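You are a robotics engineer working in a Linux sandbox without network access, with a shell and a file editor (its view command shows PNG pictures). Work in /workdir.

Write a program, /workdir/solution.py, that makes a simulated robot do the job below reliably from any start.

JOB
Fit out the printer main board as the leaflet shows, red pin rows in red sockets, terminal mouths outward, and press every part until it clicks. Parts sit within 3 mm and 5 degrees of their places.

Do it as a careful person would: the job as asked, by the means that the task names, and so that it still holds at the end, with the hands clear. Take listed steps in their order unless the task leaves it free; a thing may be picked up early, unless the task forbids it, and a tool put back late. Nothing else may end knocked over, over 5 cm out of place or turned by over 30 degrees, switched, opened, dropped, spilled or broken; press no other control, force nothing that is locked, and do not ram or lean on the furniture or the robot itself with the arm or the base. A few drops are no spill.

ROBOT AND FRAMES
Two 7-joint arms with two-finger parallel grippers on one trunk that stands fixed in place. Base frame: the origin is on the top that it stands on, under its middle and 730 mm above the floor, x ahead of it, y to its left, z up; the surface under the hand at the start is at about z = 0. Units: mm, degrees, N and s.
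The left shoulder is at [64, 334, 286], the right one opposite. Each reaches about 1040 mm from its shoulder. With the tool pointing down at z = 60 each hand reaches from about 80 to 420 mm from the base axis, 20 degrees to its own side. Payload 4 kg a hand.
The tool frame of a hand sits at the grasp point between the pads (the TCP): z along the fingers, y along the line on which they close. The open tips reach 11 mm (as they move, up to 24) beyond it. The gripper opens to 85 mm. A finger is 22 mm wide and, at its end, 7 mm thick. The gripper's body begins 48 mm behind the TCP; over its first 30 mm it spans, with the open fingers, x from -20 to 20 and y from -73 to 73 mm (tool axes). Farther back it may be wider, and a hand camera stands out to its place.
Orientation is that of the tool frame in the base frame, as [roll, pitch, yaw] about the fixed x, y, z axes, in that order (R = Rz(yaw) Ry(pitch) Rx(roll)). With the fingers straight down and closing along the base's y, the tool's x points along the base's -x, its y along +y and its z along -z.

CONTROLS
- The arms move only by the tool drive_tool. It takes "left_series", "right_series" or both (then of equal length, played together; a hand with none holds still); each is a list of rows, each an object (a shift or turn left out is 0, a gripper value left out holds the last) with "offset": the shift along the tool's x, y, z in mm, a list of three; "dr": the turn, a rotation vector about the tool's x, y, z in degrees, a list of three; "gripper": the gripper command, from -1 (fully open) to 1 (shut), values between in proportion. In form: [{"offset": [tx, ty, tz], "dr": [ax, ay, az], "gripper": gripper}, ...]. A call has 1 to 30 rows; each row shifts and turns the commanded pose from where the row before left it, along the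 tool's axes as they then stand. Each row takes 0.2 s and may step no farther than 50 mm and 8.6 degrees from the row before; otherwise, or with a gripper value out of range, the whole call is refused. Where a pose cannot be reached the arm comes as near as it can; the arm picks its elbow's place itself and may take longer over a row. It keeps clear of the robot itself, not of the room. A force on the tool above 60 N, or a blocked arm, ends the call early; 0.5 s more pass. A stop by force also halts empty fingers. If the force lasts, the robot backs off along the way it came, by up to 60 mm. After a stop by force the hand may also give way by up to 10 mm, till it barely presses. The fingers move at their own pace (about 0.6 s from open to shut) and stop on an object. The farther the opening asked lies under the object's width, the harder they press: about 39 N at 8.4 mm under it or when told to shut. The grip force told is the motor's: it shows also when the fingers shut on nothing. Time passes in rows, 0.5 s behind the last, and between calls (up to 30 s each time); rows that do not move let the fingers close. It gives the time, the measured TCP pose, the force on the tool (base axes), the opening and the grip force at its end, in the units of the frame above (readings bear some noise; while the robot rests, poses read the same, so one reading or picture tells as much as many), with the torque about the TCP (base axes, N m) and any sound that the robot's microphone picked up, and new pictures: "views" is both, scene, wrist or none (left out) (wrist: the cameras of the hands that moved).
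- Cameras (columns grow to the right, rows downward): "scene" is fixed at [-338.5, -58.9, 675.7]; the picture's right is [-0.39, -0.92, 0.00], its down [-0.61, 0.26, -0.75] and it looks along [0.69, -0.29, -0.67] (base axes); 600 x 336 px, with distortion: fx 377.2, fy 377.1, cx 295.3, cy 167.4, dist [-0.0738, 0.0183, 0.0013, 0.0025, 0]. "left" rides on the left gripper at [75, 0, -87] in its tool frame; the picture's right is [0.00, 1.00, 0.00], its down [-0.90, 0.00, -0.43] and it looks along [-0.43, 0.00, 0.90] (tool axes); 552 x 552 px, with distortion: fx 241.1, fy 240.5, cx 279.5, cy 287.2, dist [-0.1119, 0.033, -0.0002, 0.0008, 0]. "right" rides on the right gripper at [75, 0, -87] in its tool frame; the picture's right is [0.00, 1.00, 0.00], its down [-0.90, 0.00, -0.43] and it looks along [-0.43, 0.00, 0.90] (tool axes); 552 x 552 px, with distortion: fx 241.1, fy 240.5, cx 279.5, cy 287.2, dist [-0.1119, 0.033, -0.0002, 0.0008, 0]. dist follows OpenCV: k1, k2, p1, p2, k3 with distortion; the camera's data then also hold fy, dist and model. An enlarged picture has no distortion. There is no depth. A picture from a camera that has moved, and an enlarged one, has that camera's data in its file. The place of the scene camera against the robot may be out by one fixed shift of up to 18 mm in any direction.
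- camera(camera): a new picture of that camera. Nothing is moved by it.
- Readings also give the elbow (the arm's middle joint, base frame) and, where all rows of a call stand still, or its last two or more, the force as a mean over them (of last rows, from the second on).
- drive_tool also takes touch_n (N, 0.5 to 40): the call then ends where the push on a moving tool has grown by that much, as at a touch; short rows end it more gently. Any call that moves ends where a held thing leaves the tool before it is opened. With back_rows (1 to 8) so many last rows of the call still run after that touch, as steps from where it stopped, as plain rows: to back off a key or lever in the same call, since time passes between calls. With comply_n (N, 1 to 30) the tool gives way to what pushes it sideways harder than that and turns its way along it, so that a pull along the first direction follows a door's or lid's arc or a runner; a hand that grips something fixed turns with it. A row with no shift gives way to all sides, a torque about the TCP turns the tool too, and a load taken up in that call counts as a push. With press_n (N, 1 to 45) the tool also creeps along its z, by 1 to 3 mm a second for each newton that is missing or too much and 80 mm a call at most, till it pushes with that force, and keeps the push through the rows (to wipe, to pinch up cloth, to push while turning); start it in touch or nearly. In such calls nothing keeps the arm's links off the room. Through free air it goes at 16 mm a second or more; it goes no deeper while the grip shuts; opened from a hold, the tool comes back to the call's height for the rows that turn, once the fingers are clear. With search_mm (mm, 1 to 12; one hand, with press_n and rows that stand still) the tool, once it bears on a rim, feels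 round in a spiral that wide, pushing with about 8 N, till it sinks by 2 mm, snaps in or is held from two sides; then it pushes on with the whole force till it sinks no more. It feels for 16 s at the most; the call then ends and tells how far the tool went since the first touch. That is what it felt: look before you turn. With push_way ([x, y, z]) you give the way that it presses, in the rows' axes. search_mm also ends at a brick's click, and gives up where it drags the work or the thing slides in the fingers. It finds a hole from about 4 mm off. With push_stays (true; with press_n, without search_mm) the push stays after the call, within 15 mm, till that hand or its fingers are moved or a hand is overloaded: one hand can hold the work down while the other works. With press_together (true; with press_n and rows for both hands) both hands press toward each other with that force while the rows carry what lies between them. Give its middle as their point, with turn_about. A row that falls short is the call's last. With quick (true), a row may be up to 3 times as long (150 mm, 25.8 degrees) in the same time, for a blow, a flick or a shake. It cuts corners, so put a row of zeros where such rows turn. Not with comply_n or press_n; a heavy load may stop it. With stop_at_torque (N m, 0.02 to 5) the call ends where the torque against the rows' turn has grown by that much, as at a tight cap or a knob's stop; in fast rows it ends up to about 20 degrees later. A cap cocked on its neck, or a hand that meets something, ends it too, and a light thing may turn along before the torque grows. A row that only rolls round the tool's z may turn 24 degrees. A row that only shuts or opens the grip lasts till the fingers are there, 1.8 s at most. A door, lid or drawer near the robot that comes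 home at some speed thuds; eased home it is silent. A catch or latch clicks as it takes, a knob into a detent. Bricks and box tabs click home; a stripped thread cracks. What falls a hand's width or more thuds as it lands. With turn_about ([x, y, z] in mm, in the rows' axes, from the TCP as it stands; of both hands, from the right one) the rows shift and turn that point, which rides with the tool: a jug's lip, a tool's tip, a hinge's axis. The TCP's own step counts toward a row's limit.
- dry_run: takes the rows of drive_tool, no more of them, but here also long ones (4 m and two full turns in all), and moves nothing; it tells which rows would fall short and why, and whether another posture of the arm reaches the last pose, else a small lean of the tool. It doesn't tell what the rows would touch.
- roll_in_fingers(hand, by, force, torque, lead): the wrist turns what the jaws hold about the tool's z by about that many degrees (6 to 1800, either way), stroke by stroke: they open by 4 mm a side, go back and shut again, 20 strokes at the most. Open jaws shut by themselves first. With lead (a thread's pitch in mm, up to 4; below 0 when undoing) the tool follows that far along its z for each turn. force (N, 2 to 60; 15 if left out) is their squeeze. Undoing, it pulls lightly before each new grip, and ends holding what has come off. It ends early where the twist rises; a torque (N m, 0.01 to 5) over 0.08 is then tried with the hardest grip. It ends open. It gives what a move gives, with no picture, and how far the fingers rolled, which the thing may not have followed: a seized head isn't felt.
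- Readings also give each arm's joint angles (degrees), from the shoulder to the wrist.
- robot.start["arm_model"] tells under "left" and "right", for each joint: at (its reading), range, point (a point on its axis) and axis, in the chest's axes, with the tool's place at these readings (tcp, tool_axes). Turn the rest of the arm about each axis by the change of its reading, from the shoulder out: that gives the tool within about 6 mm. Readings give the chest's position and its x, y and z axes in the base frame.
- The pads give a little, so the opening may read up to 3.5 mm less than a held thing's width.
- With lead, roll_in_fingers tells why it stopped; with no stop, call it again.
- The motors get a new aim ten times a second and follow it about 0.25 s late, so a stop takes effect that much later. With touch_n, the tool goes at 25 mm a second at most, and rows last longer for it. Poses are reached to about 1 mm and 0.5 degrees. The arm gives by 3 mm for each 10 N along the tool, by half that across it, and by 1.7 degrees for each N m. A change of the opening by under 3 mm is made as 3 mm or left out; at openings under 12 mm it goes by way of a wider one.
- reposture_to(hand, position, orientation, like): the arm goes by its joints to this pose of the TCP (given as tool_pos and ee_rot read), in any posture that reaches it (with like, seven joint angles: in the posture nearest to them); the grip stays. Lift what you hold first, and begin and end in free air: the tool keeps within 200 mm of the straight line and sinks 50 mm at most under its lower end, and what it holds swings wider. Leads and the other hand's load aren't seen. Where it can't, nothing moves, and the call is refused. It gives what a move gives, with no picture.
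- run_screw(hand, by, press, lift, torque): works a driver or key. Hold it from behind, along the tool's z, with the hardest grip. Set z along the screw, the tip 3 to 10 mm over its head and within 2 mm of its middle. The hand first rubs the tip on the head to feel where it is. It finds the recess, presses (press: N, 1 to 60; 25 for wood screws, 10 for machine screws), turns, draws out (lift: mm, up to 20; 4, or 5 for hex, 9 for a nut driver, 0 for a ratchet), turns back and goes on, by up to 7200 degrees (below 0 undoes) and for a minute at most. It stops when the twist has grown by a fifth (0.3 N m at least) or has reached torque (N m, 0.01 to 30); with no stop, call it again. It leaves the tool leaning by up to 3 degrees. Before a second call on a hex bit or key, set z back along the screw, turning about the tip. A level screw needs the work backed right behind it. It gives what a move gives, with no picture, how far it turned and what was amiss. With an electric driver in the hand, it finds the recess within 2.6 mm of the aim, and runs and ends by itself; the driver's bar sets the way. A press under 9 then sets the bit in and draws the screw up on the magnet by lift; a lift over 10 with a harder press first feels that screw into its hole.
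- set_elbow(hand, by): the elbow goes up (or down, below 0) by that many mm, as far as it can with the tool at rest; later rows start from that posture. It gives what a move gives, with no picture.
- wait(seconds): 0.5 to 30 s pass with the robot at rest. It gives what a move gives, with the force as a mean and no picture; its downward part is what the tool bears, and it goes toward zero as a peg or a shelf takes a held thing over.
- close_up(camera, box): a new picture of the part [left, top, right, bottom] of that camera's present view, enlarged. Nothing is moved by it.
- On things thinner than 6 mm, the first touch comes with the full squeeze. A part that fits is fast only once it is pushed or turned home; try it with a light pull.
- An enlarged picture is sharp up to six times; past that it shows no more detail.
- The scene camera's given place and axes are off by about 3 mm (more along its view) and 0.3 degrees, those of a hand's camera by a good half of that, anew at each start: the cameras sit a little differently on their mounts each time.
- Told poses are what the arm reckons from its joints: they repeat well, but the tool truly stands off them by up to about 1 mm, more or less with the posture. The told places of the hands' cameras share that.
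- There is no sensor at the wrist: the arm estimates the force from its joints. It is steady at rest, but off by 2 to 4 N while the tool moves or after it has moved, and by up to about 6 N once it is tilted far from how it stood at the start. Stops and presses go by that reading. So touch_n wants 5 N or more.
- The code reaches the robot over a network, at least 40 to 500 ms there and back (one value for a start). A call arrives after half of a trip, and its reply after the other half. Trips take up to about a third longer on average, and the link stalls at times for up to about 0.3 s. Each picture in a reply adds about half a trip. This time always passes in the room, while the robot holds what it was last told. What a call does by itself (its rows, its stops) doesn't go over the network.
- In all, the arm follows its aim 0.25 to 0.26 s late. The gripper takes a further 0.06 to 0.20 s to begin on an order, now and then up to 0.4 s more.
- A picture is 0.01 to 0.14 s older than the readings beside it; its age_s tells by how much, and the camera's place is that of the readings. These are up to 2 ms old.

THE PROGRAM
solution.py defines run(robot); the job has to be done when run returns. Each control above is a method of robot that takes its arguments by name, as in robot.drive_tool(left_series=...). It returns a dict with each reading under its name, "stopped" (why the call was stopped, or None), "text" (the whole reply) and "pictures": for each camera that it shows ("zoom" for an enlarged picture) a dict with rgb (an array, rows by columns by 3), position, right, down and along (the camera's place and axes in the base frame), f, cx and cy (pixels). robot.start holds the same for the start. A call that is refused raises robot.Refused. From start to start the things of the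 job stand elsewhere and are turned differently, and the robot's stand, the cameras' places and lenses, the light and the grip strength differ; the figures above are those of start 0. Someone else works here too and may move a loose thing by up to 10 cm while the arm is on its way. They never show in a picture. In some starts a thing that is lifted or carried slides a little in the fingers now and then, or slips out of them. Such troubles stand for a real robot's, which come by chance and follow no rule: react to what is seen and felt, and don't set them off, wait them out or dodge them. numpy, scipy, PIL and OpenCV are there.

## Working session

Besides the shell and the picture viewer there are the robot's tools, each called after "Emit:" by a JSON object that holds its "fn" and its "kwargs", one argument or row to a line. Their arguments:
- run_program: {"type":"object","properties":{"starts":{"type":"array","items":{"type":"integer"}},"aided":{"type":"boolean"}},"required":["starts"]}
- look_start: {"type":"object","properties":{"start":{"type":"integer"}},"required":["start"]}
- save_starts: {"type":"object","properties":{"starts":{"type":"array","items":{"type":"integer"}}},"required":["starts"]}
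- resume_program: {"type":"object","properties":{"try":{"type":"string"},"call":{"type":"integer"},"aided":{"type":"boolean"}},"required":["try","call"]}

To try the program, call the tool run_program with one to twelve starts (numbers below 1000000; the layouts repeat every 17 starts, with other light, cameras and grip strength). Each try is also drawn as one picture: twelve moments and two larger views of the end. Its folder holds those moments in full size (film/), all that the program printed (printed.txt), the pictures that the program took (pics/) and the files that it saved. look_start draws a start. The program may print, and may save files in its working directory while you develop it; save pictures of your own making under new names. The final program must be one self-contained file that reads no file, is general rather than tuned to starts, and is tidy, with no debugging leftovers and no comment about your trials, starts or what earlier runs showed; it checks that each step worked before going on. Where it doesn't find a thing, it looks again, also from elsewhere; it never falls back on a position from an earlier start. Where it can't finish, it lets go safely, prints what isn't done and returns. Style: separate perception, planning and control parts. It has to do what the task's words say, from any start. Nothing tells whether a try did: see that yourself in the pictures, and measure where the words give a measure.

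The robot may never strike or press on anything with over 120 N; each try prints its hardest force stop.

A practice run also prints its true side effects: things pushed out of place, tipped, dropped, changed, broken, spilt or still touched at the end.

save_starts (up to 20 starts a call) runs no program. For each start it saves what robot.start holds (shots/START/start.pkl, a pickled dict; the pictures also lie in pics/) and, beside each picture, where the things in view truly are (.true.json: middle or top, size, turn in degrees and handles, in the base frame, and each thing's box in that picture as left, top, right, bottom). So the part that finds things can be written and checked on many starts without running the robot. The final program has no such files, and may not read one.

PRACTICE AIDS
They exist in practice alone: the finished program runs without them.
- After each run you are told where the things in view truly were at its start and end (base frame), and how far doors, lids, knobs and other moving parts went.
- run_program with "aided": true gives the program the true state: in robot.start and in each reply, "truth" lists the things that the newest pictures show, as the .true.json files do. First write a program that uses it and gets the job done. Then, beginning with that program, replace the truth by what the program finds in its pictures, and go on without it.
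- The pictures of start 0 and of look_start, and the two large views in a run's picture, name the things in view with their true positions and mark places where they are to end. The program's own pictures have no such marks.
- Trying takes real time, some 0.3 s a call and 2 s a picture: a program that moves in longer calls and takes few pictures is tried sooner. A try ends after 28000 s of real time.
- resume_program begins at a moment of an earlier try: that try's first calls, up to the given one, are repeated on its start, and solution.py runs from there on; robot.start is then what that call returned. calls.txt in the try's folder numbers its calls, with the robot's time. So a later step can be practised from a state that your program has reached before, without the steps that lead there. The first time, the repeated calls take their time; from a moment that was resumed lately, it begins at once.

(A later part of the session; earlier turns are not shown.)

```bash
cd /workdir && cat src/20_view.py src/25_fit.py
```

```text
# ======================================================================
# Perception: pictures and colours
# ======================================================================

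# colour: hue, its spread, least saturation, least brightness
HUES = {RED: (0, 11, 0.32, 0.07), ORANGE: (23.5, 11.5, 0.28, 0.08), YELLOW: (50, 11, 0.36, 0.20),
        GOLD: (42, 14, 0.33, 0.08), LIME: (129, 12, 0.28, 0.07), GREEN: (140, 22, 0.17, 0.04),
        BLUE: (217, 14, 0.50, 0.08), NAVY: (225, 16, 0.34, 0.08)}


def ramp(value, middle, width):
    return np.clip((value - middle) / width + 0.5, 0, 1)


class View:
    """A picture without distortion, with the pose of the camera that took it."""

    def __init__(self, rgb, f, cx, cy, told, mount_error, opening):
        self.rgb, self.f, self.centre = rgb, float(f), np.array([cx, cy], float)
        self.told, self.opening = told, opening
        self.tool = told @ inverse(CAMERA_MOUNT)
        self.fingers = finger_boxes(opening).grown(0.4).at(self.tool)
        self.arms = self.fingers    # all of the robot that may show
        self.correct(mount_error)

    def correct(self, mount_error):
        self.pose = self.told @ mount_error
        self.eye = self.pose[:3, 3]

    def local(self, points):
        return (np.asarray(points, float) - self.eye) @ self.pose[:3, :3]

    def project(self, points):
        p = self.local(points)
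        return self.centre + self.f * p[..., :2] / np.maximum(p[..., 2:], 1e-3)

    def rays(self, pixels):
        xy = (np.asarray(pixels, float) - self.centre) / self.f
        return unit(np.concatenate([xy, np.ones(xy.shape[:-1] + (1,))], axis=-1) @ self.pose[:3, :3].T)

    def on_level(self, pixels, z):
        """Where the pixels' rays meet the level z."""
        rays = self.rays(pixels)
        return self.eye + rays * ((z - self.eye[2]) / np.minimum(rays[..., 2:], -1e-3))

    def inside(self, pixels, border=0):
        rows, columns = self.rgb.shape[:2]
        u, v = pixels[..., 0], pixels[..., 1]
        return (u >= border) & (v >= border) & (u <= columns - 1 - border) & (v <= rows - 1 - border)

    def scale(self, point):
        """Pixels to the millimetre at a point."""
        return self.f / self.local(point)[..., 2]

    def covered(self, boxes):
        """Mask of the pixels that boxes in front of the camera cover."""
        rows, columns = self.rgb.shape[:2]
        pixels = np.stack(np.meshgrid(np.arange(1, columns, 3), np.arange(1, rows, 3)), axis=-1)
        rays = self.rays(pixels.reshape(-1, 2))
        mask = np.zeros(len(rays), bool)
        for i, (middle, half) in enumerate(zip(boxes.middle - self.eye, boxes.half)):
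            toward = np.nonzero((rays @ middle) ** 2 >= middle @ middle - half @ half)[0]
            mask[toward] |= np.isfinite(boxes[[i]].entries(self.eye, rays[toward])[:, 0])
        return cv2.resize(mask.reshape(pixels.shape[:2]).astype(np.uint8), (columns, rows), interpolation=cv2.INTER_NEAREST) > 0

    def smooth(self):
        """The picture with less grain, and with its light parts at a standard brightness."""
        picture = cv2.GaussianBlur(self.rgb.astype(np.float32) / 255, (0, 0), 0.7)
        return picture * np.float32(np.clip(0.75 / np.percentile(picture[::4, ::4].max(axis=2), 80), 0.85, 1.5))

    def sample(self, picture, points):
        """A picture's values where points in space show, and whether they show in it at all."""
        pixels = self.project(points)
        shown = self.inside(pixels) & (self.local(points)[..., 2] > 10)
        u, v = np.moveaxis(np.where(shown[..., None], pixels + 0.5, 0).astype(int), -1, 0)
        return picture[v, u], shown


def likeness(rgb, colour):
    """From 0 to 1, how much each pixel looks like a colour."""
    hsv = cv2.cvtColor(np.ascontiguousarray(rgb, np.float32).reshape(-1, 1, 3), cv2.COLOR_RGB2HSV)
    hue, saturation, value = np.moveaxis(hsv.reshape(np.shape(rgb)), -1, 0)
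    if colour in HUES:
        middle, spread, pale, dark = HUES[colour]
        if colour in (ORANGE, YELLOW):
            hue = hue - 20 * (value - 0.65)     # these turn yellower in bright light
        off = np.abs((hue - middle + 180) % 360 - 180)
        return ramp(-off, -spread, 6) * ramp(saturation, pale, 0.16) * ramp(value, dark, dark)
    if colour == BLACK:
        return ramp(-value, -0.40, 0.16) * ramp(-saturation * value, -0.09, 0.06)
    return ramp(-saturation, -0.24, 0.12) * ramp(value, 0.3 if colour == GREY else 0.42, 0.2)


def camera_pose(picture):
    axes = np.stack([picture["right"], picture["down"], picture["along"]], axis=1)
    return frame(Rotation.from_matrix(axes).as_matrix(), picture["position"])


# ======================================================================
# Perception: the pose of a known shape
# ======================================================================

WORTH = {BLACK: (1, 1.2), GREY: (0.1, 0.6), WHITE: (0.2, 1)}     # of a pixel that has, or lacks, such a common colour


def nudged(T, step, about):
    """The pose T, shifted by step[:3] and turned by the rotation vector step[3:] about a point."""
    R = Rotation.from_rotvec(step[3:]).as_matrix()
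    return frame(R, step[:3] + about - R @ about) @ T


class Evidence:
    """For each pixel of a view near a place, how much it speaks for each colour of a shape."""

    def __init__(self, view, shape, place, others=Boxes()):
        self.view, self.shape = view, shape
        self.scale = float(view.scale(place))
        self.grain = max(1.0, self.scale * shape.radius / 50)
        self.corner = view.project(place) - 100 * self.grain
        grid = (self.corner + np.stack(np.meshgrid(np.arange(201), np.arange(201)), -1) * self.grain).astype(np.float32)
        rgb = cv2.remap(cv2.GaussianBlur(view.smooth, (0, 0), self.grain / 3), grid, None, cv2.INTER_LINEAR)
        hidden = view.covered(view.fingers + others)
        known = cv2.remap((~hidden).astype(np.uint8), grid, None, cv2.INTER_NEAREST) > 0
        known[[0, -1]] = known[:, [0, -1]] = False
        self.weights = np.zeros((WHITE + 1, 201, 201), np.float32)
        self.likeness = np.zeros((WHITE + 1, 201, 201), np.float32)
        for colour in set(shape.colours):
            like = likeness(rgb, colour)
            for_it, against = WORTH.get(colour, (2, 2))
            self.likeness[colour] = np.where(known, like, np.nan)
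            self.weights[colour] = known * (like * for_it - (1 - like) * against)

    def blurred(self, millimetres):
        sigma = millimetres * self.scale / self.grain
        return np.array([cv2.GaussianBlur(w, (0, 0), sigma) if w.any() else w for w in self.weights])

    def patch(self, colour, place, radius):
        """The pixel in the middle of a colour's patch of about a radius near a place, and the patch's area."""
        like, cells = np.nan_to_num(self.likeness[colour]), np.stack(np.meshgrid(np.arange(201), np.arange(201)), -1)
        middle, cell = (self.view.project(place) - self.corner) / self.grain, self.grain / self.scale
        for _ in range(8):
            mass = like * (np.linalg.norm(cells - middle, axis=2) * cell < radius) + 1e-9
            middle = np.tensordot(mass, cells, 2) / mass.sum()
        return self.corner + middle * self.grain, mass.sum() * cell ** 2

    def showing(self, rotations, places):
        """How large each point of the shape's skin shows, for many rotations and places."""
        _, areas, _, shows = self.shape.skin
        toward = (unit(self.view.eye - places)[..., None, :] @ rotations)[:, 0].astype(np.float32)
        return np.maximum(toward @ areas.T.astype(np.float32), 0) * shows[np.argmax(toward @ DIRECTIONS.T, axis=1)]

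    def scores(self, weights, rotations, places):
        """How well the shape explains the view, for many rotations and places of its middle."""
        points, _, colours, _ = self.shape.skin
        view, seen = self.view, self.showing(rotations, places)
        R = (view.pose[:3, :3].T @ rotations).astype(np.float32)
        middle = view.local(places).astype(np.float32)
        p = R @ (points - self.shape.middle).T.astype(np.float32) + middle[..., None]
        scale = np.float32(view.f) / np.maximum(p[:, 2], 10)
        u, v = (np.clip((p[:, i] * scale + np.float32(view.centre[i] - self.corner[i])) / np.float32(self.grain) + 0.5,
                        0, 200).astype(np.int32) for i in (0, 1))
        return np.sum(weights.ravel()[(colours * 201 + v) * 201 + u] * seen * scale ** 2, axis=1) / self.scale ** 2

    def verdict(self, T):
        """The exact score of one pose, and the share of its visible surface that has the right colour."""
        cells = np.stack(np.meshgrid(np.arange(201), np.arange(201)), -1).reshape(-1, 2)
        pixels = self.corner + cells * self.grain
        near = np.linalg.norm(pixels - self.view.project(apply(T, self.shape.middle)), axis=1)
        some = near < self.shape.radius * self.scale * 1.1
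        cells, rays = cells[some], self.view.rays(pixels[some])
        colours = self.shape.first_hits(apply(inverse(T), self.view.eye), rays @ T[:3, :3])[1]
        hit = colours != OPEN
        index = colours[hit], cells[hit, 1], cells[hit, 0]
        like = self.likeness[index]
        like = like[np.isfinite(like)]
        return self.weights[index].sum() * (self.grain / self.scale) ** 2, like.mean() if len(like) > 30 else np.nan


def centred_on(colour, shape, evidence, rotations, place):
    """For each rotation, where the shape's middle is if its colour makes the patch that is seen near a place."""
    points, _, colours, _ = shape.skin
    own = points[colours == colour] - shape.middle
    radius = 1.1 * np.linalg.norm(own - own.mean(axis=0), axis=1).max()
    A, b = np.eye(3) * 0.01, np.tile(place * 0.01, (len(rotations), 1))
    for e in evidence:
        pixel, area = e.patch(colour, place, radius)
        if area > 6:
            seen = e.showing(rotations, place)[:, colours == colour] + 1e-6
            offsets = (rotations @ (seen @ own / seen.sum(axis=1, keepdims=True))[..., None])[..., 0]
            across = np.eye(3) - np.outer(*[e.view.rays(pixel)] * 2)
            A, b = A + across, b + (e.view.eye - offsets) @ across
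    return b @ np.linalg.inv(A)


def rough_poses(shape, evidence, R, p, slack, keep=6, alike=(np.eye(3),)):
    """From many rotations and places of the shape's middle, a few distinct poses that explain the views best."""
    random = np.random.default_rng(2)

    def scored(weights, R, p):
        return np.concatenate([sum(e.scores(w, R[i:i + 600], p[i:i + 600]) for e, w in zip(evidence, weights))
                               for i in range(0, len(R), 600)])

    def distinct(R, p, score, count, degrees):
        kept, left = [], np.argsort(-score)
        while len(kept) < count and len(left):
            kept.append(left[0])
            nearness = np.einsum("nij,kij->nk", R[left], R[left[0]] @ np.array(alike)).max(axis=1)
            left = left[(nearness < 1 + 2 * np.cos(np.radians(degrees))) | (np.linalg.norm(p[left] - p[left[0]], axis=1) > size / 3)]
        return R[kept], p[kept], score[kept]

    size = shape.radius
    score = scored([e.blurred(size / 10) for e in evidence], R, p)
    for count, apart, blur, rounds in ((48, 17, size / 14, ((slack, 7), (slack / 2, 7), (slack / 3, 5))),
                                       (14, 20, size / 30, ((0.8, 5), (0.5, 4), (0.4, 3), (0.3, 2), (0.2, 1.5)))):
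        R, p, score = distinct(R, p, score, count, apart)
        weights, tries, rows = [e.blurred(blur) for e in evidence], 40, np.arange(len(R))
        for step, degrees in rounds:
            shifts = random.normal(0, step, (len(R), tries, 3))
            spins = random.normal(0, np.radians(degrees), (len(R), tries, 3))
            shifts[:, 0] = spins[:, 0] = 0

            def varied(shifts, spins):
                turned = Rotation.from_rotvec(spins.reshape(-1, 3)).as_matrix().reshape(len(R), -1, 3, 3) @ R[:, None]
                places = p[:, None] + shifts
                return turned, places, scored(weights, turned.reshape(-1, 3, 3), places.reshape(-1, 3)).reshape(len(R), -1)

            order = np.argsort(-varied(shifts, spins)[2], axis=1)
            picks = [[a[rows[:, None], order[:, :n]].mean(axis=1) for n in (1, 3, 8)] for a in (shifts, spins)]
            turned, places, scores = varied(*(np.stack(pick, axis=1) for pick in picks))
            best = scores.argmax(axis=1)
            R, p, score = turned[rows, best], places[rows, best], scores[rows, best]
    R, p, score = distinct(R, p, score, keep, 15)
    return [frame(r, middle - r @ shape.middle) for r, middle in zip(R, p)]


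class Outline:
    """The edges of a shape that should show in a view, and where they are found."""

    def __init__(self, shape, T, view, reach, blockers):
        eye = apply(inverse(T), view.eye)
        points = apply(T, shape.edge_points)
        pixels = view.project(points)
        along = (view.project(points + 0.1 * shape.edge_ways @ T[:3, :3].T) - pixels) * 10
        sight = shape.edge_probes - eye
        distance = np.linalg.norm(sight, axis=1)
        i = np.nonzero(view.inside(pixels, 6) & (np.linalg.norm(along, axis=1) > 0.25 * view.scale(points)))[0]
        i = i[shape.first_hits(eye, unit(sight[i]))[0] > distance[i]]
        if len(blockers):
            i = i[blockers.entries(view.eye, unit(points[i] - view.eye)).min(axis=1) > distance[i] - 0.8]
        self.expected, self.view = len(i), view
        self.points, self.weights = np.zeros((0, 3)), np.zeros(0)
        if not len(i):
            return
        pixels, along = pixels[i], unit(along[i])
        across = along[:, ::-1] * (1, -1)
        sides = [shape.first_hits(eye, view.rays(pixels + way * across) @ T[:3, :3])[1] for way in (-1.5, 1.5)]
        weights = np.where(sides[0] == sides[1], 0.3, 1.0)
        weights *= np.where((sides[0] == GOLD) | (sides[1] == GOLD), 0.2 if reach < 1 else 0.01, 1)
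        offsets, quality = self.search(view.smooth, pixels, along, across, sides, weights,
                                       max(reach * float(np.median(view.scale(points[i]))), 1.5))
        self.expected = weights.sum()
        found = quality > 0
        self.points, self.across = shape.edge_points[i[found]], across[found]
        self.pixels, self.weights = (pixels + offsets[:, None] * across)[found], (weights * quality)[found]

    @staticmethod
    def search(picture, pixels, along, across, sides, weights, reach):
        """For each edge point, the offset of the step in colour that fits it best, and how well."""
        steps = np.arange(-np.ceil(reach) - 2.5, np.ceil(reach) + 2.6, 0.5)
        line = pixels[:, None] + steps[:, None] * across[:, None]
        profile = sum(cv2.remap(picture, (line + k * along[:, None]).astype(np.float32), None, cv2.INTER_LINEAR,
                                borderMode=cv2.BORDER_REPLICATE) for k in (-1.5, 0, 1.5)) / 3
        root = np.sqrt(profile + 0.05)
        slope = np.linalg.norm(root[:, 4:] - root[:, :-4], axis=2)[:, 1:-1]
        middle = slope[:, 1:-1]
        quality = (middle >= slope[:, 2:]) * (middle > slope[:, :-2]) * ramp(middle, 0.055, 0.07)
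        ends = profile[:, :-8], profile[:, 8:]
        for own, other, here, there in ((*sides, *ends), (*sides[::-1], *ends[::-1])):
            for colour in set(own) - {OPEN}:
                rows = own == colour
                doubt = 0.1 if colour in HUES and colour != GREEN else 0.4
                quality[rows] *= doubt + (1 - doubt) * likeness(here[rows], colour)
                rows &= (other != colour) & (colour in HUES)
                if rows.any():
                    quality[rows] *= 1 - 0.7 * likeness(there[rows], colour)
        worth, steps = quality * np.sqrt(middle), steps[4:-4]
        shifts = np.array(list(itertools.product(np.linspace(-reach, reach, 13), repeat=2)))
        near = np.max(worth[:, None] * np.exp(-((steps - steps[:, None]) / max(reach / 4, 0.7)) ** 2), axis=2)
        columns = np.clip(np.round((across @ shifts.T - steps[0]) * 2), 0, len(steps) - 1).astype(int)
        votes = weights @ np.take_along_axis(near, columns, axis=1)
        common = across @ shifts[np.argmax(votes * np.exp(-np.sum(shifts ** 2, axis=1) / (3 * reach) ** 2))]
        best = np.argmax(worth * np.exp(-((steps - common[:, None]) / max(reach * 0.7, 1.5)) ** 2), axis=1)
        rows = np.arange(len(best))
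        a, b, c = (slope[rows, best + k] for k in range(3))
        return steps[best] + np.clip(0.25 * (a - c) / np.minimum(a - 2 * b + c, -1e-9), -0.3, 0.3), quality[rows, best]

    def misfit(self, T):
        """The points at a pose, their misses in mm, and the ways in which these grow."""
        view, points = self.view, apply(T, self.points)
        local = view.local(points)
        misses = np.sum((view.project(points) - self.pixels) * self.across, axis=1) * local[:, 2] / view.f
        depthwise = -np.sum(self.across * local[:, :2], axis=1) / local[:, 2]
        return points, misses, np.column_stack([self.across, depthwise]) @ view.pose[:3, :3].T

    def equations(self, T, about, tolerance):
        """Normal equations for a small step of the pose about a point."""
        if len(self.points) < 4:
            return np.zeros((6, 6)), np.zeros(6)
        points, misses, ways = self.misfit(T)
        blur = np.hypot(0.05, 0.4 / np.median(self.view.scale(points)))
        weights = self.weights / (1 + (misses / max(tolerance, blur)) ** 2) ** 2
        weights *= min(1.0, 20 / weights.sum()) / blur ** 2
        J = np.hstack([ways, np.cross(points - about, ways)])
        return J.T @ (J * weights[:, None]), -J.T @ (misses * weights)

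    def support(self, T):
        """The share of the expected edges that is found in place."""
        if len(self.points) < 4:
            return 0.0
        points, misses, _ = self.misfit(T)
        limit = np.hypot(0.2, 1.2 / self.view.scale(points))
        return float(np.sum(self.weights / (1 + (misses / limit) ** 4)) / self.expected)


def weight_of(millimetres, degrees):
    """The 6 x 6 weight of a step of a pose that is known to so much along and about each axis."""
    return np.diag(np.concatenate([np.broadcast_to(millimetres, 3), np.radians(np.broadcast_to(degrees, 3))]) ** -2.0)


def step_between(Ta, Tb, point):
    """The step from one pose to another about a point that rides with them."""
    return np.concatenate([apply(Tb, point) - apply(Ta, point),
                           Rotation.from_matrix(Tb[:3, :3] @ Ta[:3, :3].T).as_rotvec()])


def view_weight(view, place, radius):
    """How far one view can be trusted at best: the arm is not exact, and a thing's size tells little of its range."""
    spread = np.linalg.inv(weight_of(0.25, np.hypot(0.12, 6 / radius)))
    spread[:3, :3] += np.outer(*[(place - view.eye) * 0.2 / radius] * 2)
    return np.linalg.inv(spread)


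class Fit:
    """A pose fitted to the edges in some views, with its weight and the share of the edges that agree.

    A prior is a pose with the weight of a step away from it.
    """

    def __init__(self, shape, T, views, reaches=(1.2, 0.7, 0.4), blockers=Boxes(), prior=None):
        for reach in reaches:
            outlines = [Outline(shape, T, view, reach, view.fingers + blockers) for view in views]
            for tolerance in (reach, reach / 2, reach / 3):
                about = apply(T, shape.middle)
                A, b = np.zeros((6, 6)), np.zeros(6)
                for outline in outlines:
                    H, g = outline.equations(T, about, tolerance)
                    give = H @ np.linalg.inv(H + view_weight(outline.view, about, shape.radius))
                    A, b = A + H - give @ H, b + g - give @ g
                self.weight = A
                if prior is not None:
                    A, b = A + prior[1], b + prior[1] @ step_between(T, prior[0], shape.middle)
                damping = weight_of(4 * reach, np.degrees(4 * reach / shape.radius))
                T = nudged(T, np.linalg.solve(A + damping, b), about)
        expected = [outline.expected for outline in outlines]
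        self.pose = T
        self.support = float(np.dot([outline.support(T) for outline in outlines], expected) / max(sum(expected), 8))


def mount_error(shape, views, fits):
    """How a hand's camera sits off its told place, from the poses that one thing seems to have in its views."""
    seeming = [view.told @ inverse(view.pose) @ fit.pose for view, fit in zip(views, fits)]
    middle = apply(seeming[0], shape.middle)
    A, b = np.zeros((12, 12)), np.zeros(12)
    A[:6, :6], A[6:, 6:] = weight_of(50, 20), weight_of(1.7, 0.2)
    for view, fit, T in zip(views, fits, seeming):
        R, weight = view.pose[:3, :3], fit.weight * ramp(fit.support, 0.25, 0.15)
        J = np.hstack([np.eye(6), -np.block([[R, np.cross(R.T, middle - view.eye).T], [np.zeros((3, 3)), R]])])
        A, b = A + J.T @ weight @ J, b + J.T @ weight @ step_between(seeming[0], T, shape.middle)
    return nudged(np.eye(4), np.linalg.solve(A, b)[6:], np.zeros(3))
```

```bash
cd /workdir && cat src/27_find.py src/30_world.py src/40_kin.py src/45_motion.py src/47_sight.py
```

```text
class Sighting:
    """A thing of a kind at a fitted pose, judged by its colours and its edges."""

    def __init__(self, kind, fit, evidence):
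        self.kind, self.pose, self.support = kind, fit.pose, fit.support
        scores, shares = np.array([e.verdict(fit.pose) for e in evidence]).T
        self.score = scores.sum()
        self.match = float(np.mean(shares[np.isfinite(shares)])) if np.isfinite(shares).any() else 0.0
        self.merit = self.score * (0.5 + fit.support)
        self.clear = True           # whether it stands out from its twins

    @property
    def credible(self):
        return self.match > 0.6 and self.support > 0.3


def recognise(kind, views, place, others=Boxes()):
    """The best sighting of a kind of thing near a place; other things are neither it nor see-through."""
    shape = kind.shape
    evidence = [Evidence(view, shape, place, others.grown(0.5)) for view in views]
    places = np.concatenate([centred_on(colour, shape, evidence, kind.ways, place) for colour in kind.marks])
    rough = rough_poses(shape, evidence, np.tile(kind.ways, (len(kind.marks), 1, 1)), places,
                        0.9 + shape.radius / 22, 5, kind.alike)
    reaches = (min(shape.radius / 5, 5), min(shape.radius / 7, 3), 1.5, 1, 0.6, 0.4)

    def sighted(T):
        return Sighting(kind, Fit(shape, T, views, reaches, others), evidence)

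    best = max(map(sighted, rough), key=lambda sighting: sighting.merit)
    for twin in kind.twins:
        pair = sorted([best, sighted(best.pose @ twin)], key=lambda sighting: -sighting.merit)
        if np.allclose(twin[:3, 2], Z):
            pair.sort(key=lambda sighting: -sighting.score)
            pair[0].clear = pair[0].score - pair[1].score > 20
        best = pair[0]
    return best


def lined_up(shape, T, view, reach, others=Boxes()):
    """The pose T, shifted across a view to where the shape's colours fit best."""
    middle = apply(T, shape.middle)
    evidence = Evidence(view, shape, middle, others)
    steps = np.linspace(-reach, reach, 21)
    shifts = np.array(list(itertools.product(steps, steps))) @ aligning(Z, middle - view.eye)[:, :2].T
    scores = evidence.scores(evidence.blurred(reach / 8), np.tile(T[:3, :3], (len(shifts), 1, 1)), middle + shifts)
    return moved(T, shifts[np.argmax(scores)])


def calibrate(views, T):
    """From views of the main board by one hand, that camera's mount error and the board's pose."""
    shape, error = BOARD.shape, np.eye(4)
    for reach in (8, 3):
        fits = [Fit(shape, lined_up(shape, T, view, reach), [view], (3, 2, 1, 0.6, 0.4),
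                    prior=(T, weight_of(5, (1, 1, 2)))) for view in views]
        error = mount_error(shape, views, fits)
        for view in views:
            view.correct(error)
        joint = Fit(shape, T, views, (3, 1.5, 0.8, 0.4))
        T = joint.pose
    return error, joint


# ======================================================================
# Perception: the bench as a whole
# ======================================================================

def find_work_board(views):
    """The pose whose outline follows the work board's wooden rim best, and the share of it that does."""
    length, width, height = WORK_BOARD_SIZE
    u, v = np.meshgrid(np.arange(-80, 800.0), np.arange(-300, 330.0))
    total, count = np.zeros(u.shape, np.float32), np.zeros(u.shape, np.float32)
    for view in views:
        red, green, blue = np.moveaxis(view.smooth, -1, 0)
        warmth = (red - blue) / (red + green + blue + 0.1)
        warmth = np.maximum(warmth, np.median(warmth[green > 0.5]) - 0.01)
        rim = np.minimum(cv2.morphologyEx(warmth, cv2.MORPH_TOPHAT, np.ones((11, 11))) / 0.04, 1)
        values, shown = view.sample(rim, on_bench(u, v, height - 1))
        shown &= ~view.sample(view.covered(view.arms), on_bench(u, v, height))[0]
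        total, count = total + values * shown, count + shown
    rim = total / np.maximum(count, 1)
    along, across = np.linspace(-0.5, 0.5, 60) * length, np.linspace(-0.5, 0.5, 40) * width
    outline = np.array([(x, side * width / 2) for x in along for side in (-1, 1)]
                       + [(side * length / 2, y) for y in across for side in (-1, 1)])
    best = np.array([350, 10, 0.0])
    for blur, reach, degrees in ((2.5, np.arange(-120, 121, 4), np.arange(-20, 20.1, 1)),
                                 (1.2, np.arange(-5, 5.1, 0.5), np.arange(-1, 1.01, 0.1))):
        picture, found = cv2.GaussianBlur(rim, (0, 0), blur), []
        middles = best[:2] + np.array(list(itertools.product(reach, reach)))
        for yaw in best[2] + degrees:
            cells = middles[:, None] + outline @ turn(Z, yaw)[:2, :2].T - (u[0, 0], v[0, 0])
            votes = cv2.remap(picture, cells.astype(np.float32), None, cv2.INTER_LINEAR).mean(axis=1)
            found.append((votes.max(), *middles[votes.argmax()], yaw))
        share, *best = max(found)
        best = np.array(best)
    return BENCH @ frame(turn(Z, best[2]), (*best[:2], 0)), share


def find_leaflet(views):
    """The middle of the leaflet's foot as a pose, and how well two views agree on it.

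    They agree on the sheet's sloping plane, and its two lowest drawings lie evenly about its middle.
    """
    width, height = LEAFLET_SIZE
    slope = turn(X, -LEAFLET_LEAN) @ Z

    def details(blur):
        found = []
        for view in views:
            grey, known = view.smooth.mean(axis=2), ~view.covered(view.arms.grown(3))
            detail = cv2.GaussianBlur(grey, (0, 0), blur) - cv2.GaussianBlur(grey, (0, 0), 3 * blur)
            found.append(np.tanh(detail / 0.03) * known)
        return found

    def agreement(pictures, T, xs, step):
        points = apply(T, xs[:, None, None] * X + np.arange(15, height, step)[:, None] * slope)
        return np.prod([np.multiply(*view.sample(picture, points)) for view, picture in zip(views, pictures)], axis=0)

    best = (150.0, 0.0)
    for blur, step, shifts, degrees in ((4, 12, np.arange(-130, 151, 6), np.arange(-36, 37, 2)),
                                        (1.5, 6, np.arange(-8, 8.1, 1), np.arange(-2, 2.1, 0.25))):
        pictures, xs = details(blur), np.arange(-260, 261, step)
        best = max(itertools.product(best[0] + shifts, best[1] + degrees),
                   key=lambda at: agreement(pictures, BENCH @ frame(turn(Z, at[1]), (380, at[0], 0)), xs, step).sum())
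    T, xs = BENCH @ frame(turn(Z, best[1]), (380, best[0], 0)), np.arange(-450, 451, 2)
    foot_row = agreement(pictures, T, xs, 2)[:, :36].mean(axis=1)
    drawings = np.exp(-((np.abs(xs) - width / 4) / 50) ** 4)
    fits = np.convolve(foot_row, drawings / drawings.sum(), "same")
    return T @ shift(xs[fits.argmax()]), fits.max()


def leaflet_boxes(T):
    width, height = LEAFLET_SIZE
    sheet = Boxes.spanning([(-width / 2 - 12, width / 2 + 12, -3, 40, -10, height + 5)])
    return (sheet.at(frame(turn(X, -LEAFLET_LEAN))) + Boxes.spanning([(-width / 2 - 12, width / 2 + 12, 130, 200, 0, 220)])).at(T)


class Lead:
    """A patch of colour that no known thing accounts for."""

    def __init__(self, colour, place, area, purity):
        self.colour, self.place, self.area = colour, place, area
        self.strength = area * purity


LEAST_AREA = {NAVY: 25, RED: 14, YELLOW: 40, LIME: 50, ORANGE: 50, BLACK: 450}


def find_leads(view, known):
    """The patches of the kit's colours in a view that lie on the bench and outside the known boxes."""
    unknown, leads = ~view.covered(view.arms + known), []
    chroma = np.ptp(view.smooth, axis=2)
    for colour, least in LEAST_AREA.items():
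        like = likeness(view.smooth, colour)
        if colour == NAVY:
            like = np.maximum(like, likeness(view.smooth, BLUE))
        mask = ((like > 0.6) & unknown).astype(np.uint8)
        if colour in (BLACK, LIME):
            mask = cv2.morphologyEx(mask, cv2.MORPH_OPEN, np.ones((5, 5)))
        count, labels, sizes, centres = cv2.connectedComponentsWithStats(mask)
        purity = np.maximum(0.12 - chroma, 0) if colour == BLACK else chroma
        purities = np.bincount(labels.ravel(), purity.ravel() ** 2, count) / np.maximum(sizes[:, cv2.CC_STAT_AREA], 1)
        for pixels, centre, purity in zip(sizes[1:, cv2.CC_STAT_AREA], centres[1:], purities[1:]):
            place = view.on_level(centre, 16)
            area = pixels / view.scale(place) ** 2
            u, v, _ = apply(inverse(BENCH), place)
            if area > least and -150 < u < 780 and -330 < v < WALL_CLEAR_TO:
                leads.append(Lead(colour, place, area, purity))
    return leads


def reddest_place(leads):
    """The middle of the densest group of red patches, which the main board's sockets make."""
    red = [lead for lead in leads if lead.colour == RED]
    if not red:
        return None
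    places, areas = np.array([lead.place for lead in red]), np.array([lead.area for lead in red])
    near = np.linalg.norm(places[:, None] - places, axis=2) < 65
    group = near[np.argmax(near @ areas)]
    return np.average(places[group], axis=0, weights=areas[group])




# ======================================================================
# Perception: what is known of the bench
# ======================================================================

LOOSE_THINGS_TOP = 36.0


class Thing:
    """A thing of a known kind at a known pose."""

    def __init__(self, kind, pose):
        self.kind, self.pose = kind, pose
        self.seat = None            # the seat that it has been put into
        self.views = []             # the pictures taken of it where it lies now

    @property
    def middle(self):
        return apply(self.pose, self.kind.shape.middle)

    @property
    def solid(self):
        return self.kind.solid.at(self.pose)


class World:
    """The things found so far, and the room that is kept clear of for want of a closer look."""

    def __init__(self):
        self.room = cell_boxes() + Boxes.spanning([(-2000, 2000, -2000, 2000, -50, 0)])
        self.unexplored = Boxes.spanning([(-900, 900, -900, 900, 0, 100), (220, 900, -900, 900, 0, SURVEY_HEIGHT - 50)])
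        self.leaflet = Boxes()
        self.things = []

    def all(self, kind):
        return [thing for thing in self.things if thing.kind is kind]

    def the(self, kind):
        return next(iter(self.all(kind)), None)

    def missing(self):
        return {kind for kind in KIT if len(self.all(kind)) < KIT.count(kind)}

    def put(self, thing, pose):
        """Note where a thing is; what is seated on it goes along."""
        for rider in self.things:
            if rider.seat and rider.seat.carrier is thing.kind:
                self.put(rider, pose @ inverse(thing.pose) @ rider.pose)
        thing.pose = pose
        if thing not in self.things:
            self.things.append(thing)

    def solids(self, *without):
        return sum((thing.solid for thing in self.things if thing not in without), Boxes())

    def obstacles(self, *without):
        """All that is solid, with a margin for what is not known exactly."""
        return sum((thing.solid.grown((1.5, 1.5, 0) if thing.kind is WORK_BOARD else 0.8)
                    for thing in self.things if thing not in without), self.room + self.leaflet)

    def level_under(self, points):
        """The height of the bench, or of the work board on it, under each point."""
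        local = apply(inverse(self.the(WORK_BOARD).pose), points)
        return WORK_BOARD_SIZE[2] * np.all(np.abs(local[..., :2]) < np.array(WORK_BOARD_SIZE[:2]) / 2, axis=-1)

    def settled(self, kind, T):
        """A seen pose, laid exactly on one of the kind's sides and on a level of the bench if it nearly is."""
        middle = apply(T, kind.shape.middle)
        up = max((T[:3, :3] @ rest for rest in kind.rests), key=lambda way: way[2])
        if np.linalg.norm(up - Z) * kind.shape.radius > 1.6:
            return T
        T = frame(p=middle) @ frame(aligning(up, Z)) @ frame(p=-middle) @ T
        lowest = kind.shape.boxes.at(T).corners()[:, 2].min()
        level = min((0, WORK_BOARD_SIZE[2]), key=lambda z: abs(z - lowest))
        return moved(T, (level - lowest) * Z) if abs(level - lowest) < 3 else T


# ======================================================================
# Planning: kinematics
# ======================================================================

class Kinematics:
    """Closed-form kinematics of one arm, built from the robot's own description of it."""

    def __init__(self, model, chest):
        points = np.array(model["point"] + [model["tcp"]], float)
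        axes = unit(model["axis"])
        tool = np.array(model["tool_axes"], float).T
        for i, reading in enumerate(model["at"]):
            R = turn(axes[i], -reading)
            points[i + 1:] = (points[i + 1:] - points[i]) @ R.T + points[i]
            axes[i + 1:] = axes[i + 1:] @ R.T
            tool = R @ tool
        self.sign = np.round(axes.sum(axis=1))
        self.limits = np.radians(model["range"])
        self.shoulder = np.array([points[0, 0], points[0, 1], points[1, 2]]) + chest
        self.upper = points[3, 2] - points[1, 2]
        self.fore = points[5, 2] - points[3, 2]
        self.hand = points[7, 2] - points[5, 2]
        self.side_upper = points[2, 1] - points[0, 1]
        self.side_fore = points[6, 1] - points[2, 1]
        self.mount = np.round(tool)

    def forward(self, q):
        """Elbow, wrist and tool pose for a stack of postures (radians)."""
        a = np.atleast_2d(q) * self.sign
        R = turns(2, a[:, 0]) @ turns(1, a[:, 1])
        elbow = self.shoulder + R @ np.array([0, self.side_upper, self.upper])
        R = R @ turns(2, a[:, 2]) @ turns(1, a[:, 3])
        wrist = elbow + R @ np.array([0, self.side_fore, self.fore])
        R = R @ turns(2, a[:, 4]) @ turns(1, a[:, 5]) @ turns(2, a[:, 6]) @ self.mount
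        T = np.tile(np.eye(4), (len(a), 1, 1))
        T[:, :3, :3], T[:, :3, 3] = R, wrist + R[:, :, 2] * self.hand
        return elbow, wrist, T

    def backward(self, T, twists):
        """All postures that reach T with the upper arm's twist among those given."""
        W = T[:3, 3] - T[:3, 2] * self.hand - self.shoulder
        a3 = np.repeat(np.asarray(twists, float) * self.sign[2], 4)
        back = np.tile([1, 1, -1, -1], len(twists))
        flip = np.tile([1, -1, 1, -1], len(twists))
        c3, s3 = np.cos(a3), np.sin(a3)
        d1, d2, L1, L2 = self.side_upper, self.side_fore, self.upper, self.fore
        A, B = 2 * L1 * L2, 2 * d1 * L2 * s3
        C = W @ W - L1 ** 2 - L2 ** 2 - d1 ** 2 - d2 ** 2 - 2 * d1 * d2 * c3
        with np.errstate(invalid="ignore"):
            a4 = np.arctan2(B, A) + np.arccos(C / np.hypot(A, B))
            wx = L2 * np.sin(a4) * c3 - d2 * s3
            wy = L2 * np.sin(a4) * s3 + d2 * c3 + d1
            wz = L1 + L2 * np.cos(a4)
            out = back * np.sqrt(W[0] ** 2 + W[1] ** 2 - wy ** 2)
        a2 = np.arctan2(out, W[2]) - np.arctan2(wx, wz)
        a1 = np.arctan2(W[1], W[0]) - np.arctan2(wy, out)
        R = turns(2, a1) @ turns(1, a2) @ turns(2, a3) @ turns(1, a4)
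        M = R.transpose(0, 2, 1) @ (T[:3, :3] @ self.mount.T)
        a6 = flip * np.arccos(np.clip(M[:, 2, 2], -1, 1))
        a5 = np.arctan2(flip * M[:, 1, 2], flip * M[:, 0, 2])
        a7 = np.arctan2(flip * M[:, 2, 1], -flip * M[:, 2, 0])
        q = np.stack([a1, a2, a3, a4, a5, a6, a7], axis=1) * self.sign
        q = (q + np.pi) % (2 * np.pi) - np.pi
        return q[self.margin(q) > 0]

    def margin(self, q):
        """Least room to a joint's stop, in degrees."""
        room = np.minimum(q - self.limits[:, 0], self.limits[:, 1] - q)
        return np.degrees(np.nan_to_num(room, nan=-1.0).min(axis=-1))


# ======================================================================
# Planning: collision-free postures and paths
# ======================================================================

TWISTS = np.radians(np.arange(-160, 161, 10.0))
TRAVEL_MARGIN = 8.0


class Reach:
    """Which postures of one arm are free, and paths between them."""

    def __init__(self, kinematics):
        self.kin = kinematics
        x, y, z = kinematics.shoulder
        self.base = Boxes.column(x, y, 53, 0, z - 110) + Boxes.column(x, y, 66, z - 110, z + 55)
        self.random = np.random.default_rng(0)

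    def links(self, q):
        """Balls along the upper arm and the forearm, their radii, and the tool poses."""
        elbow, wrist, T = self.kin.forward(q)
        up, fore = np.array([0.2, 0.4, 0.6, 0.8, 1.0]), np.array([0.25, 0.5, 0.75, 1.0])
        shoulder = self.kin.shoulder
        balls = np.concatenate([shoulder + up[:, None] * (elbow - shoulder)[:, None],
                                elbow[:, None] + fore[:, None] * (wrist - elbow)[:, None]], axis=1)
        return balls, np.array([62, 58, 58, 62, 72, 60, 52, 50, 60.0]), T

    def limbs(self, q):
        """Boxes around the arm without its hand, at one posture."""
        (elbow,), (wrist,), _ = self.kin.forward(q)
        return sum((Boxes((a + b) / 2, aligning(Z, b - a), (75, 75, np.linalg.norm(b - a) / 2 + 70))
                    for a, b in ((self.kin.shoulder, elbow), (elbow, wrist))), self.base)

    def body(self, q):
        """The whole arm at one posture, as an obstacle for the other one."""
        return self.limbs(q) + hand_boxes(FULL_OPENING).at(self.kin.forward(q)[2]).grown(20)

    def slack(self, q, obstacles):
        """How much more room than they need the links have from the obstacles, and the hand from its own arm."""
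        balls, radii, T = self.links(q)
        room = obstacles.distances(balls).min(axis=1).reshape(len(q), -1) - radii
        own = self.base.distances(balls[:, 6:]).min(axis=1).reshape(len(q), -1) - radii[6:]
        hand = HAND_BALLS[:, :3] @ T[:, :3, :3].transpose(0, 2, 1) + T[:, None, :3, 3]
        fold = (np.linalg.norm(hand[:, :, None] - balls[:, None, :4], axis=3)
                - HAND_BALLS[:, 3, None] - radii[:4]).min(axis=(1, 2))
        return np.minimum(np.minimum(room.min(axis=1), own.min(axis=1)) - TRAVEL_MARGIN, fold - 5)

    def strain(self, q):
        """How awkward postures are: near a stop or a stretched wrist, or with the elbow swung out."""
        elbow, wrist, _ = self.kin.forward(q)
        line = unit(wrist - self.kin.shoulder)
        out = elbow - self.kin.shoulder
        out = unit(out - line * np.sum(out * line, axis=1, keepdims=True))
        up = unit(Z - line * line[:, 2:])
        swing = np.degrees(np.arccos(np.clip(np.sum(out * up, axis=1), -1, 1)))
        d = np.degrees(np.abs(q))
        return ((swing / 35) ** 2 + (np.maximum(25 - self.kin.margin(q), 0) / 14) ** 2
                + (np.maximum(25 - d[:, 5], 0) / 9) ** 2 + (np.maximum(30 - d[:, 3], 0) / 10) ** 2
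                + (np.maximum(d[:, 2] - 90, 0) / 70) ** 2)

    def postures(self, T, obstacles, near=None):
        """Usable postures for a tool pose and their costs, the best first."""
        q = self.kin.backward(T, TWISTS)
        q = q[(self.kin.margin(q) > 4) & (np.abs(q[:, 5]) > np.radians(10)) & (q[:, 3] > np.radians(16))]
        cost = self.strain(q)
        q, cost = q[cost < 7], cost[cost < 7]
        if len(q):
            free = self.slack(q, obstacles) > 0
            q, cost = q[free], cost[free]
        if near is not None:
            cost = cost + np.abs(q - near).max(axis=1) / 2 + np.abs(q - near).sum(axis=1) / 8
        order = np.argsort(cost)
        return q[order], cost[order]

    def follow(self, q, T):
        """The posture that a short straight move from q to the pose T ends in, or None."""
        found = self.kin.backward(T, q[2] + np.radians([0, -4, 4, -8, 8]))
        found = found[(self.kin.margin(found) > 3) & (found[:, 3] > np.radians(10))]
        if not len(found):
            return None
        best = found[np.argmin(np.abs(found - q).sum(axis=1))]
        return best if np.abs(best - q).max() < np.radians(45) else None

    def swing_clear(self, qa, qb, obstacles, hand):
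        """Whether the arm may go from one posture to another straight by its joints."""
        count = int(np.degrees(np.abs(qb - qa).max()) / 2) + 2
        q = qa + np.linspace(0, 1, count)[1:, None] * (qb - qa)
        T = self.kin.forward(np.vstack([qa, q]))[2]
        p = T[:, :3, 3]
        chord = unit(p[-1] - p[0])
        along = np.clip((p - p[0]) @ chord, 0, np.linalg.norm(p[-1] - p[0]))
        if (np.linalg.norm(p - p[0] - along[:, None] * chord, axis=1).max() > 120
                or p[:, 2].min() < min(p[0, 2], p[-1, 2]) - 25 or T[:, 2, 2].max() > 0.1):
            return False
        solid = obstacles + self.base
        first = hand.at(T[0]).clearances(solid, TRAVEL_MARGIN + 1).min()
        needed = np.minimum(TRAVEL_MARGIN, first - 0.5 + np.linalg.norm(p[1:] - p[0], axis=1) * 0.1)
        least_slack = min(0, self.slack(qa[None], obstacles)[0] - 0.5)
        for some in (slice(None, None, 4), slice(None)):
            room = hand.at(T[1:][some]).clearances(solid, TRAVEL_MARGIN + 1).reshape(-1, len(hand)).min(axis=1)
            if (room < needed[some]).any() or self.slack(q[some], obstacles).min() < least_slack:
                return False
        return True

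    def raised(self, q, by):
        """The posture with the tool higher up, or q itself where there is none."""
        for _ in range(int(by / 30)):
            higher = self.follow(q, moved(self.kin.forward(q)[2][0], 30 * Z))
            if higher is None:
                break
            q = higher
        return q

    def path(self, qa, qb, obstacles, hand):
        """Postures to pass on the way from qa to qb, or None."""
        def clear(a, b):
            return self.swing_clear(a, b, obstacles, hand)

        def shortened(way):
            kept, i = [], 0
            while i < len(way) - 1:
                i = next((j for j in range(len(way) - 1, i + 1, -1) if clear(way[i], way[j])), i + 1)
                kept.append(way[i])
            return kept

        if clear(qa, qb):
            return [qb]
        for height in (30, 90, 180):
            a, b = self.raised(qa, height), self.raised(qb, height)
            for pieces in (1, 2, 4):
                way = [qa] + [a + (b - a) * i / pieces for i in range(pieces + 1)] + [qb]
                if all(clear(m, n) for m, n in zip(way, way[1:])):
                    return shortened(way)
        trees = [[(qa, None)], [(qb, None)]]
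        for tree in trees:
            for height in (60, 150):
                high = self.raised(tree[0][0], height)
                if clear(tree[0][0], high) and clear(high, tree[0][0]):
                    tree.append((high, 0))
        for attempt in range(400):
            share = self.random.uniform()
            goal = qa + (qb - qa) * share + self.random.normal(0, 0.25 + attempt / 500, 7)
            goal[1] *= self.random.uniform(0.3, 1)
            goal[3] -= self.random.uniform(0, 0.6)
            goal = np.clip(goal, self.kin.limits[:, 0] + 0.1, self.kin.limits[:, 1] - 0.1)
            met = []
            for tree in trees:
                last = int(np.argmin([np.linalg.norm(q - goal) for q, _ in tree]))
                while np.abs(tree[last][0] - goal).max() > 1e-6:
                    q = tree[last][0]
                    step = q + (goal - q) * min(1, 0.7 / np.abs(goal - q).max())
                    if not (clear(q, step) if tree is trees[0] else clear(step, q)):
                        break
                    tree.append((step, last))
                    last = len(tree) - 1
                else:
                    met.append(last)
            if len(met) == 2:
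                halves = []
                for tree, node in zip(trees, met):
                    halves.append([])
                    while node is not None:
                        halves[-1].append(tree[node][0])
                        node = tree[node][1]
                return shortened(halves[0][::-1] + halves[1][1:])
        return None


# ======================================================================
# Planning: where to look from
# ======================================================================

# the tool's lean, and the angle from the tool's axis at which the place is seen
STANCES = ((0, 0), (0, 15), (0, 30), (0, -14), (-15, 30), (20, -12), (-25, 20), (25, 25), (-35, 5), (40, 25))


def camera_toward(place, yaw, lean, angle, distance):
    """The tool pose whose camera sees a place from a distance."""
    R = pointing_down(yaw, lean)
    return frame(R, place - R @ (CAMERA_MOUNT[:3, 3] + distance * turn(Y, -angle) @ Z))


def in_sight(eye, place, spread, obstacles):
    """The share of a patch around a place that the obstacles leave visible."""
    across = aligning(Z, eye - place)[:, :2].T * spread
    targets = place + np.vstack([np.zeros(3), across, -across])
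    sight = targets - eye
    return np.mean(obstacles.entries(eye, unit(sight)).min(axis=1) > np.linalg.norm(sight, axis=1) - spread - 4)


def viewpoints(reach, now, place, spread, distance, obstacles, unexplored, hand, earlier=(), slant=25):
    """Postures that look at a place with their costs, the best first; earlier views are to be complemented."""
    solid, found = obstacles + reach.base, []
    for (lean, angle), yaw in itertools.product(STANCES, range(15, 360, 30)):
        for farther in (0, 50, 120):
            T = camera_toward(place, yaw, lean, angle, distance + farther)
            if hand.at(T).clearances(solid + unexplored, 15).min() > 12:
                break
        else:
            continue
        eye = apply(T, CAMERA_MOUNT[:3, 3])
        way = unit(eye - place)
        cost = farther / 40 + ((np.degrees(np.arccos(way[2])) - slant) / 20) ** 2
        cost += 12 * (1 - in_sight(eye, place, spread, solid))
        for view in earlier:
            parallax = np.degrees(np.arccos(np.clip(way @ unit(view.eye - place), -1, 1)))
            cost += (max(50 - parallax, 0) / 12) ** 2
        found.append((cost, T))
    options = []
    for cost, T in sorted(found, key=lambda option: option[0]):
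        if options and cost > min(option[0] for option in options) + 1:
            break
        postures, costs = reach.postures(T, obstacles + unexplored, now)
        if len(postures):
            options.append((cost + costs[0], postures[0]))
    return sorted(options, key=lambda option: option[0])
```

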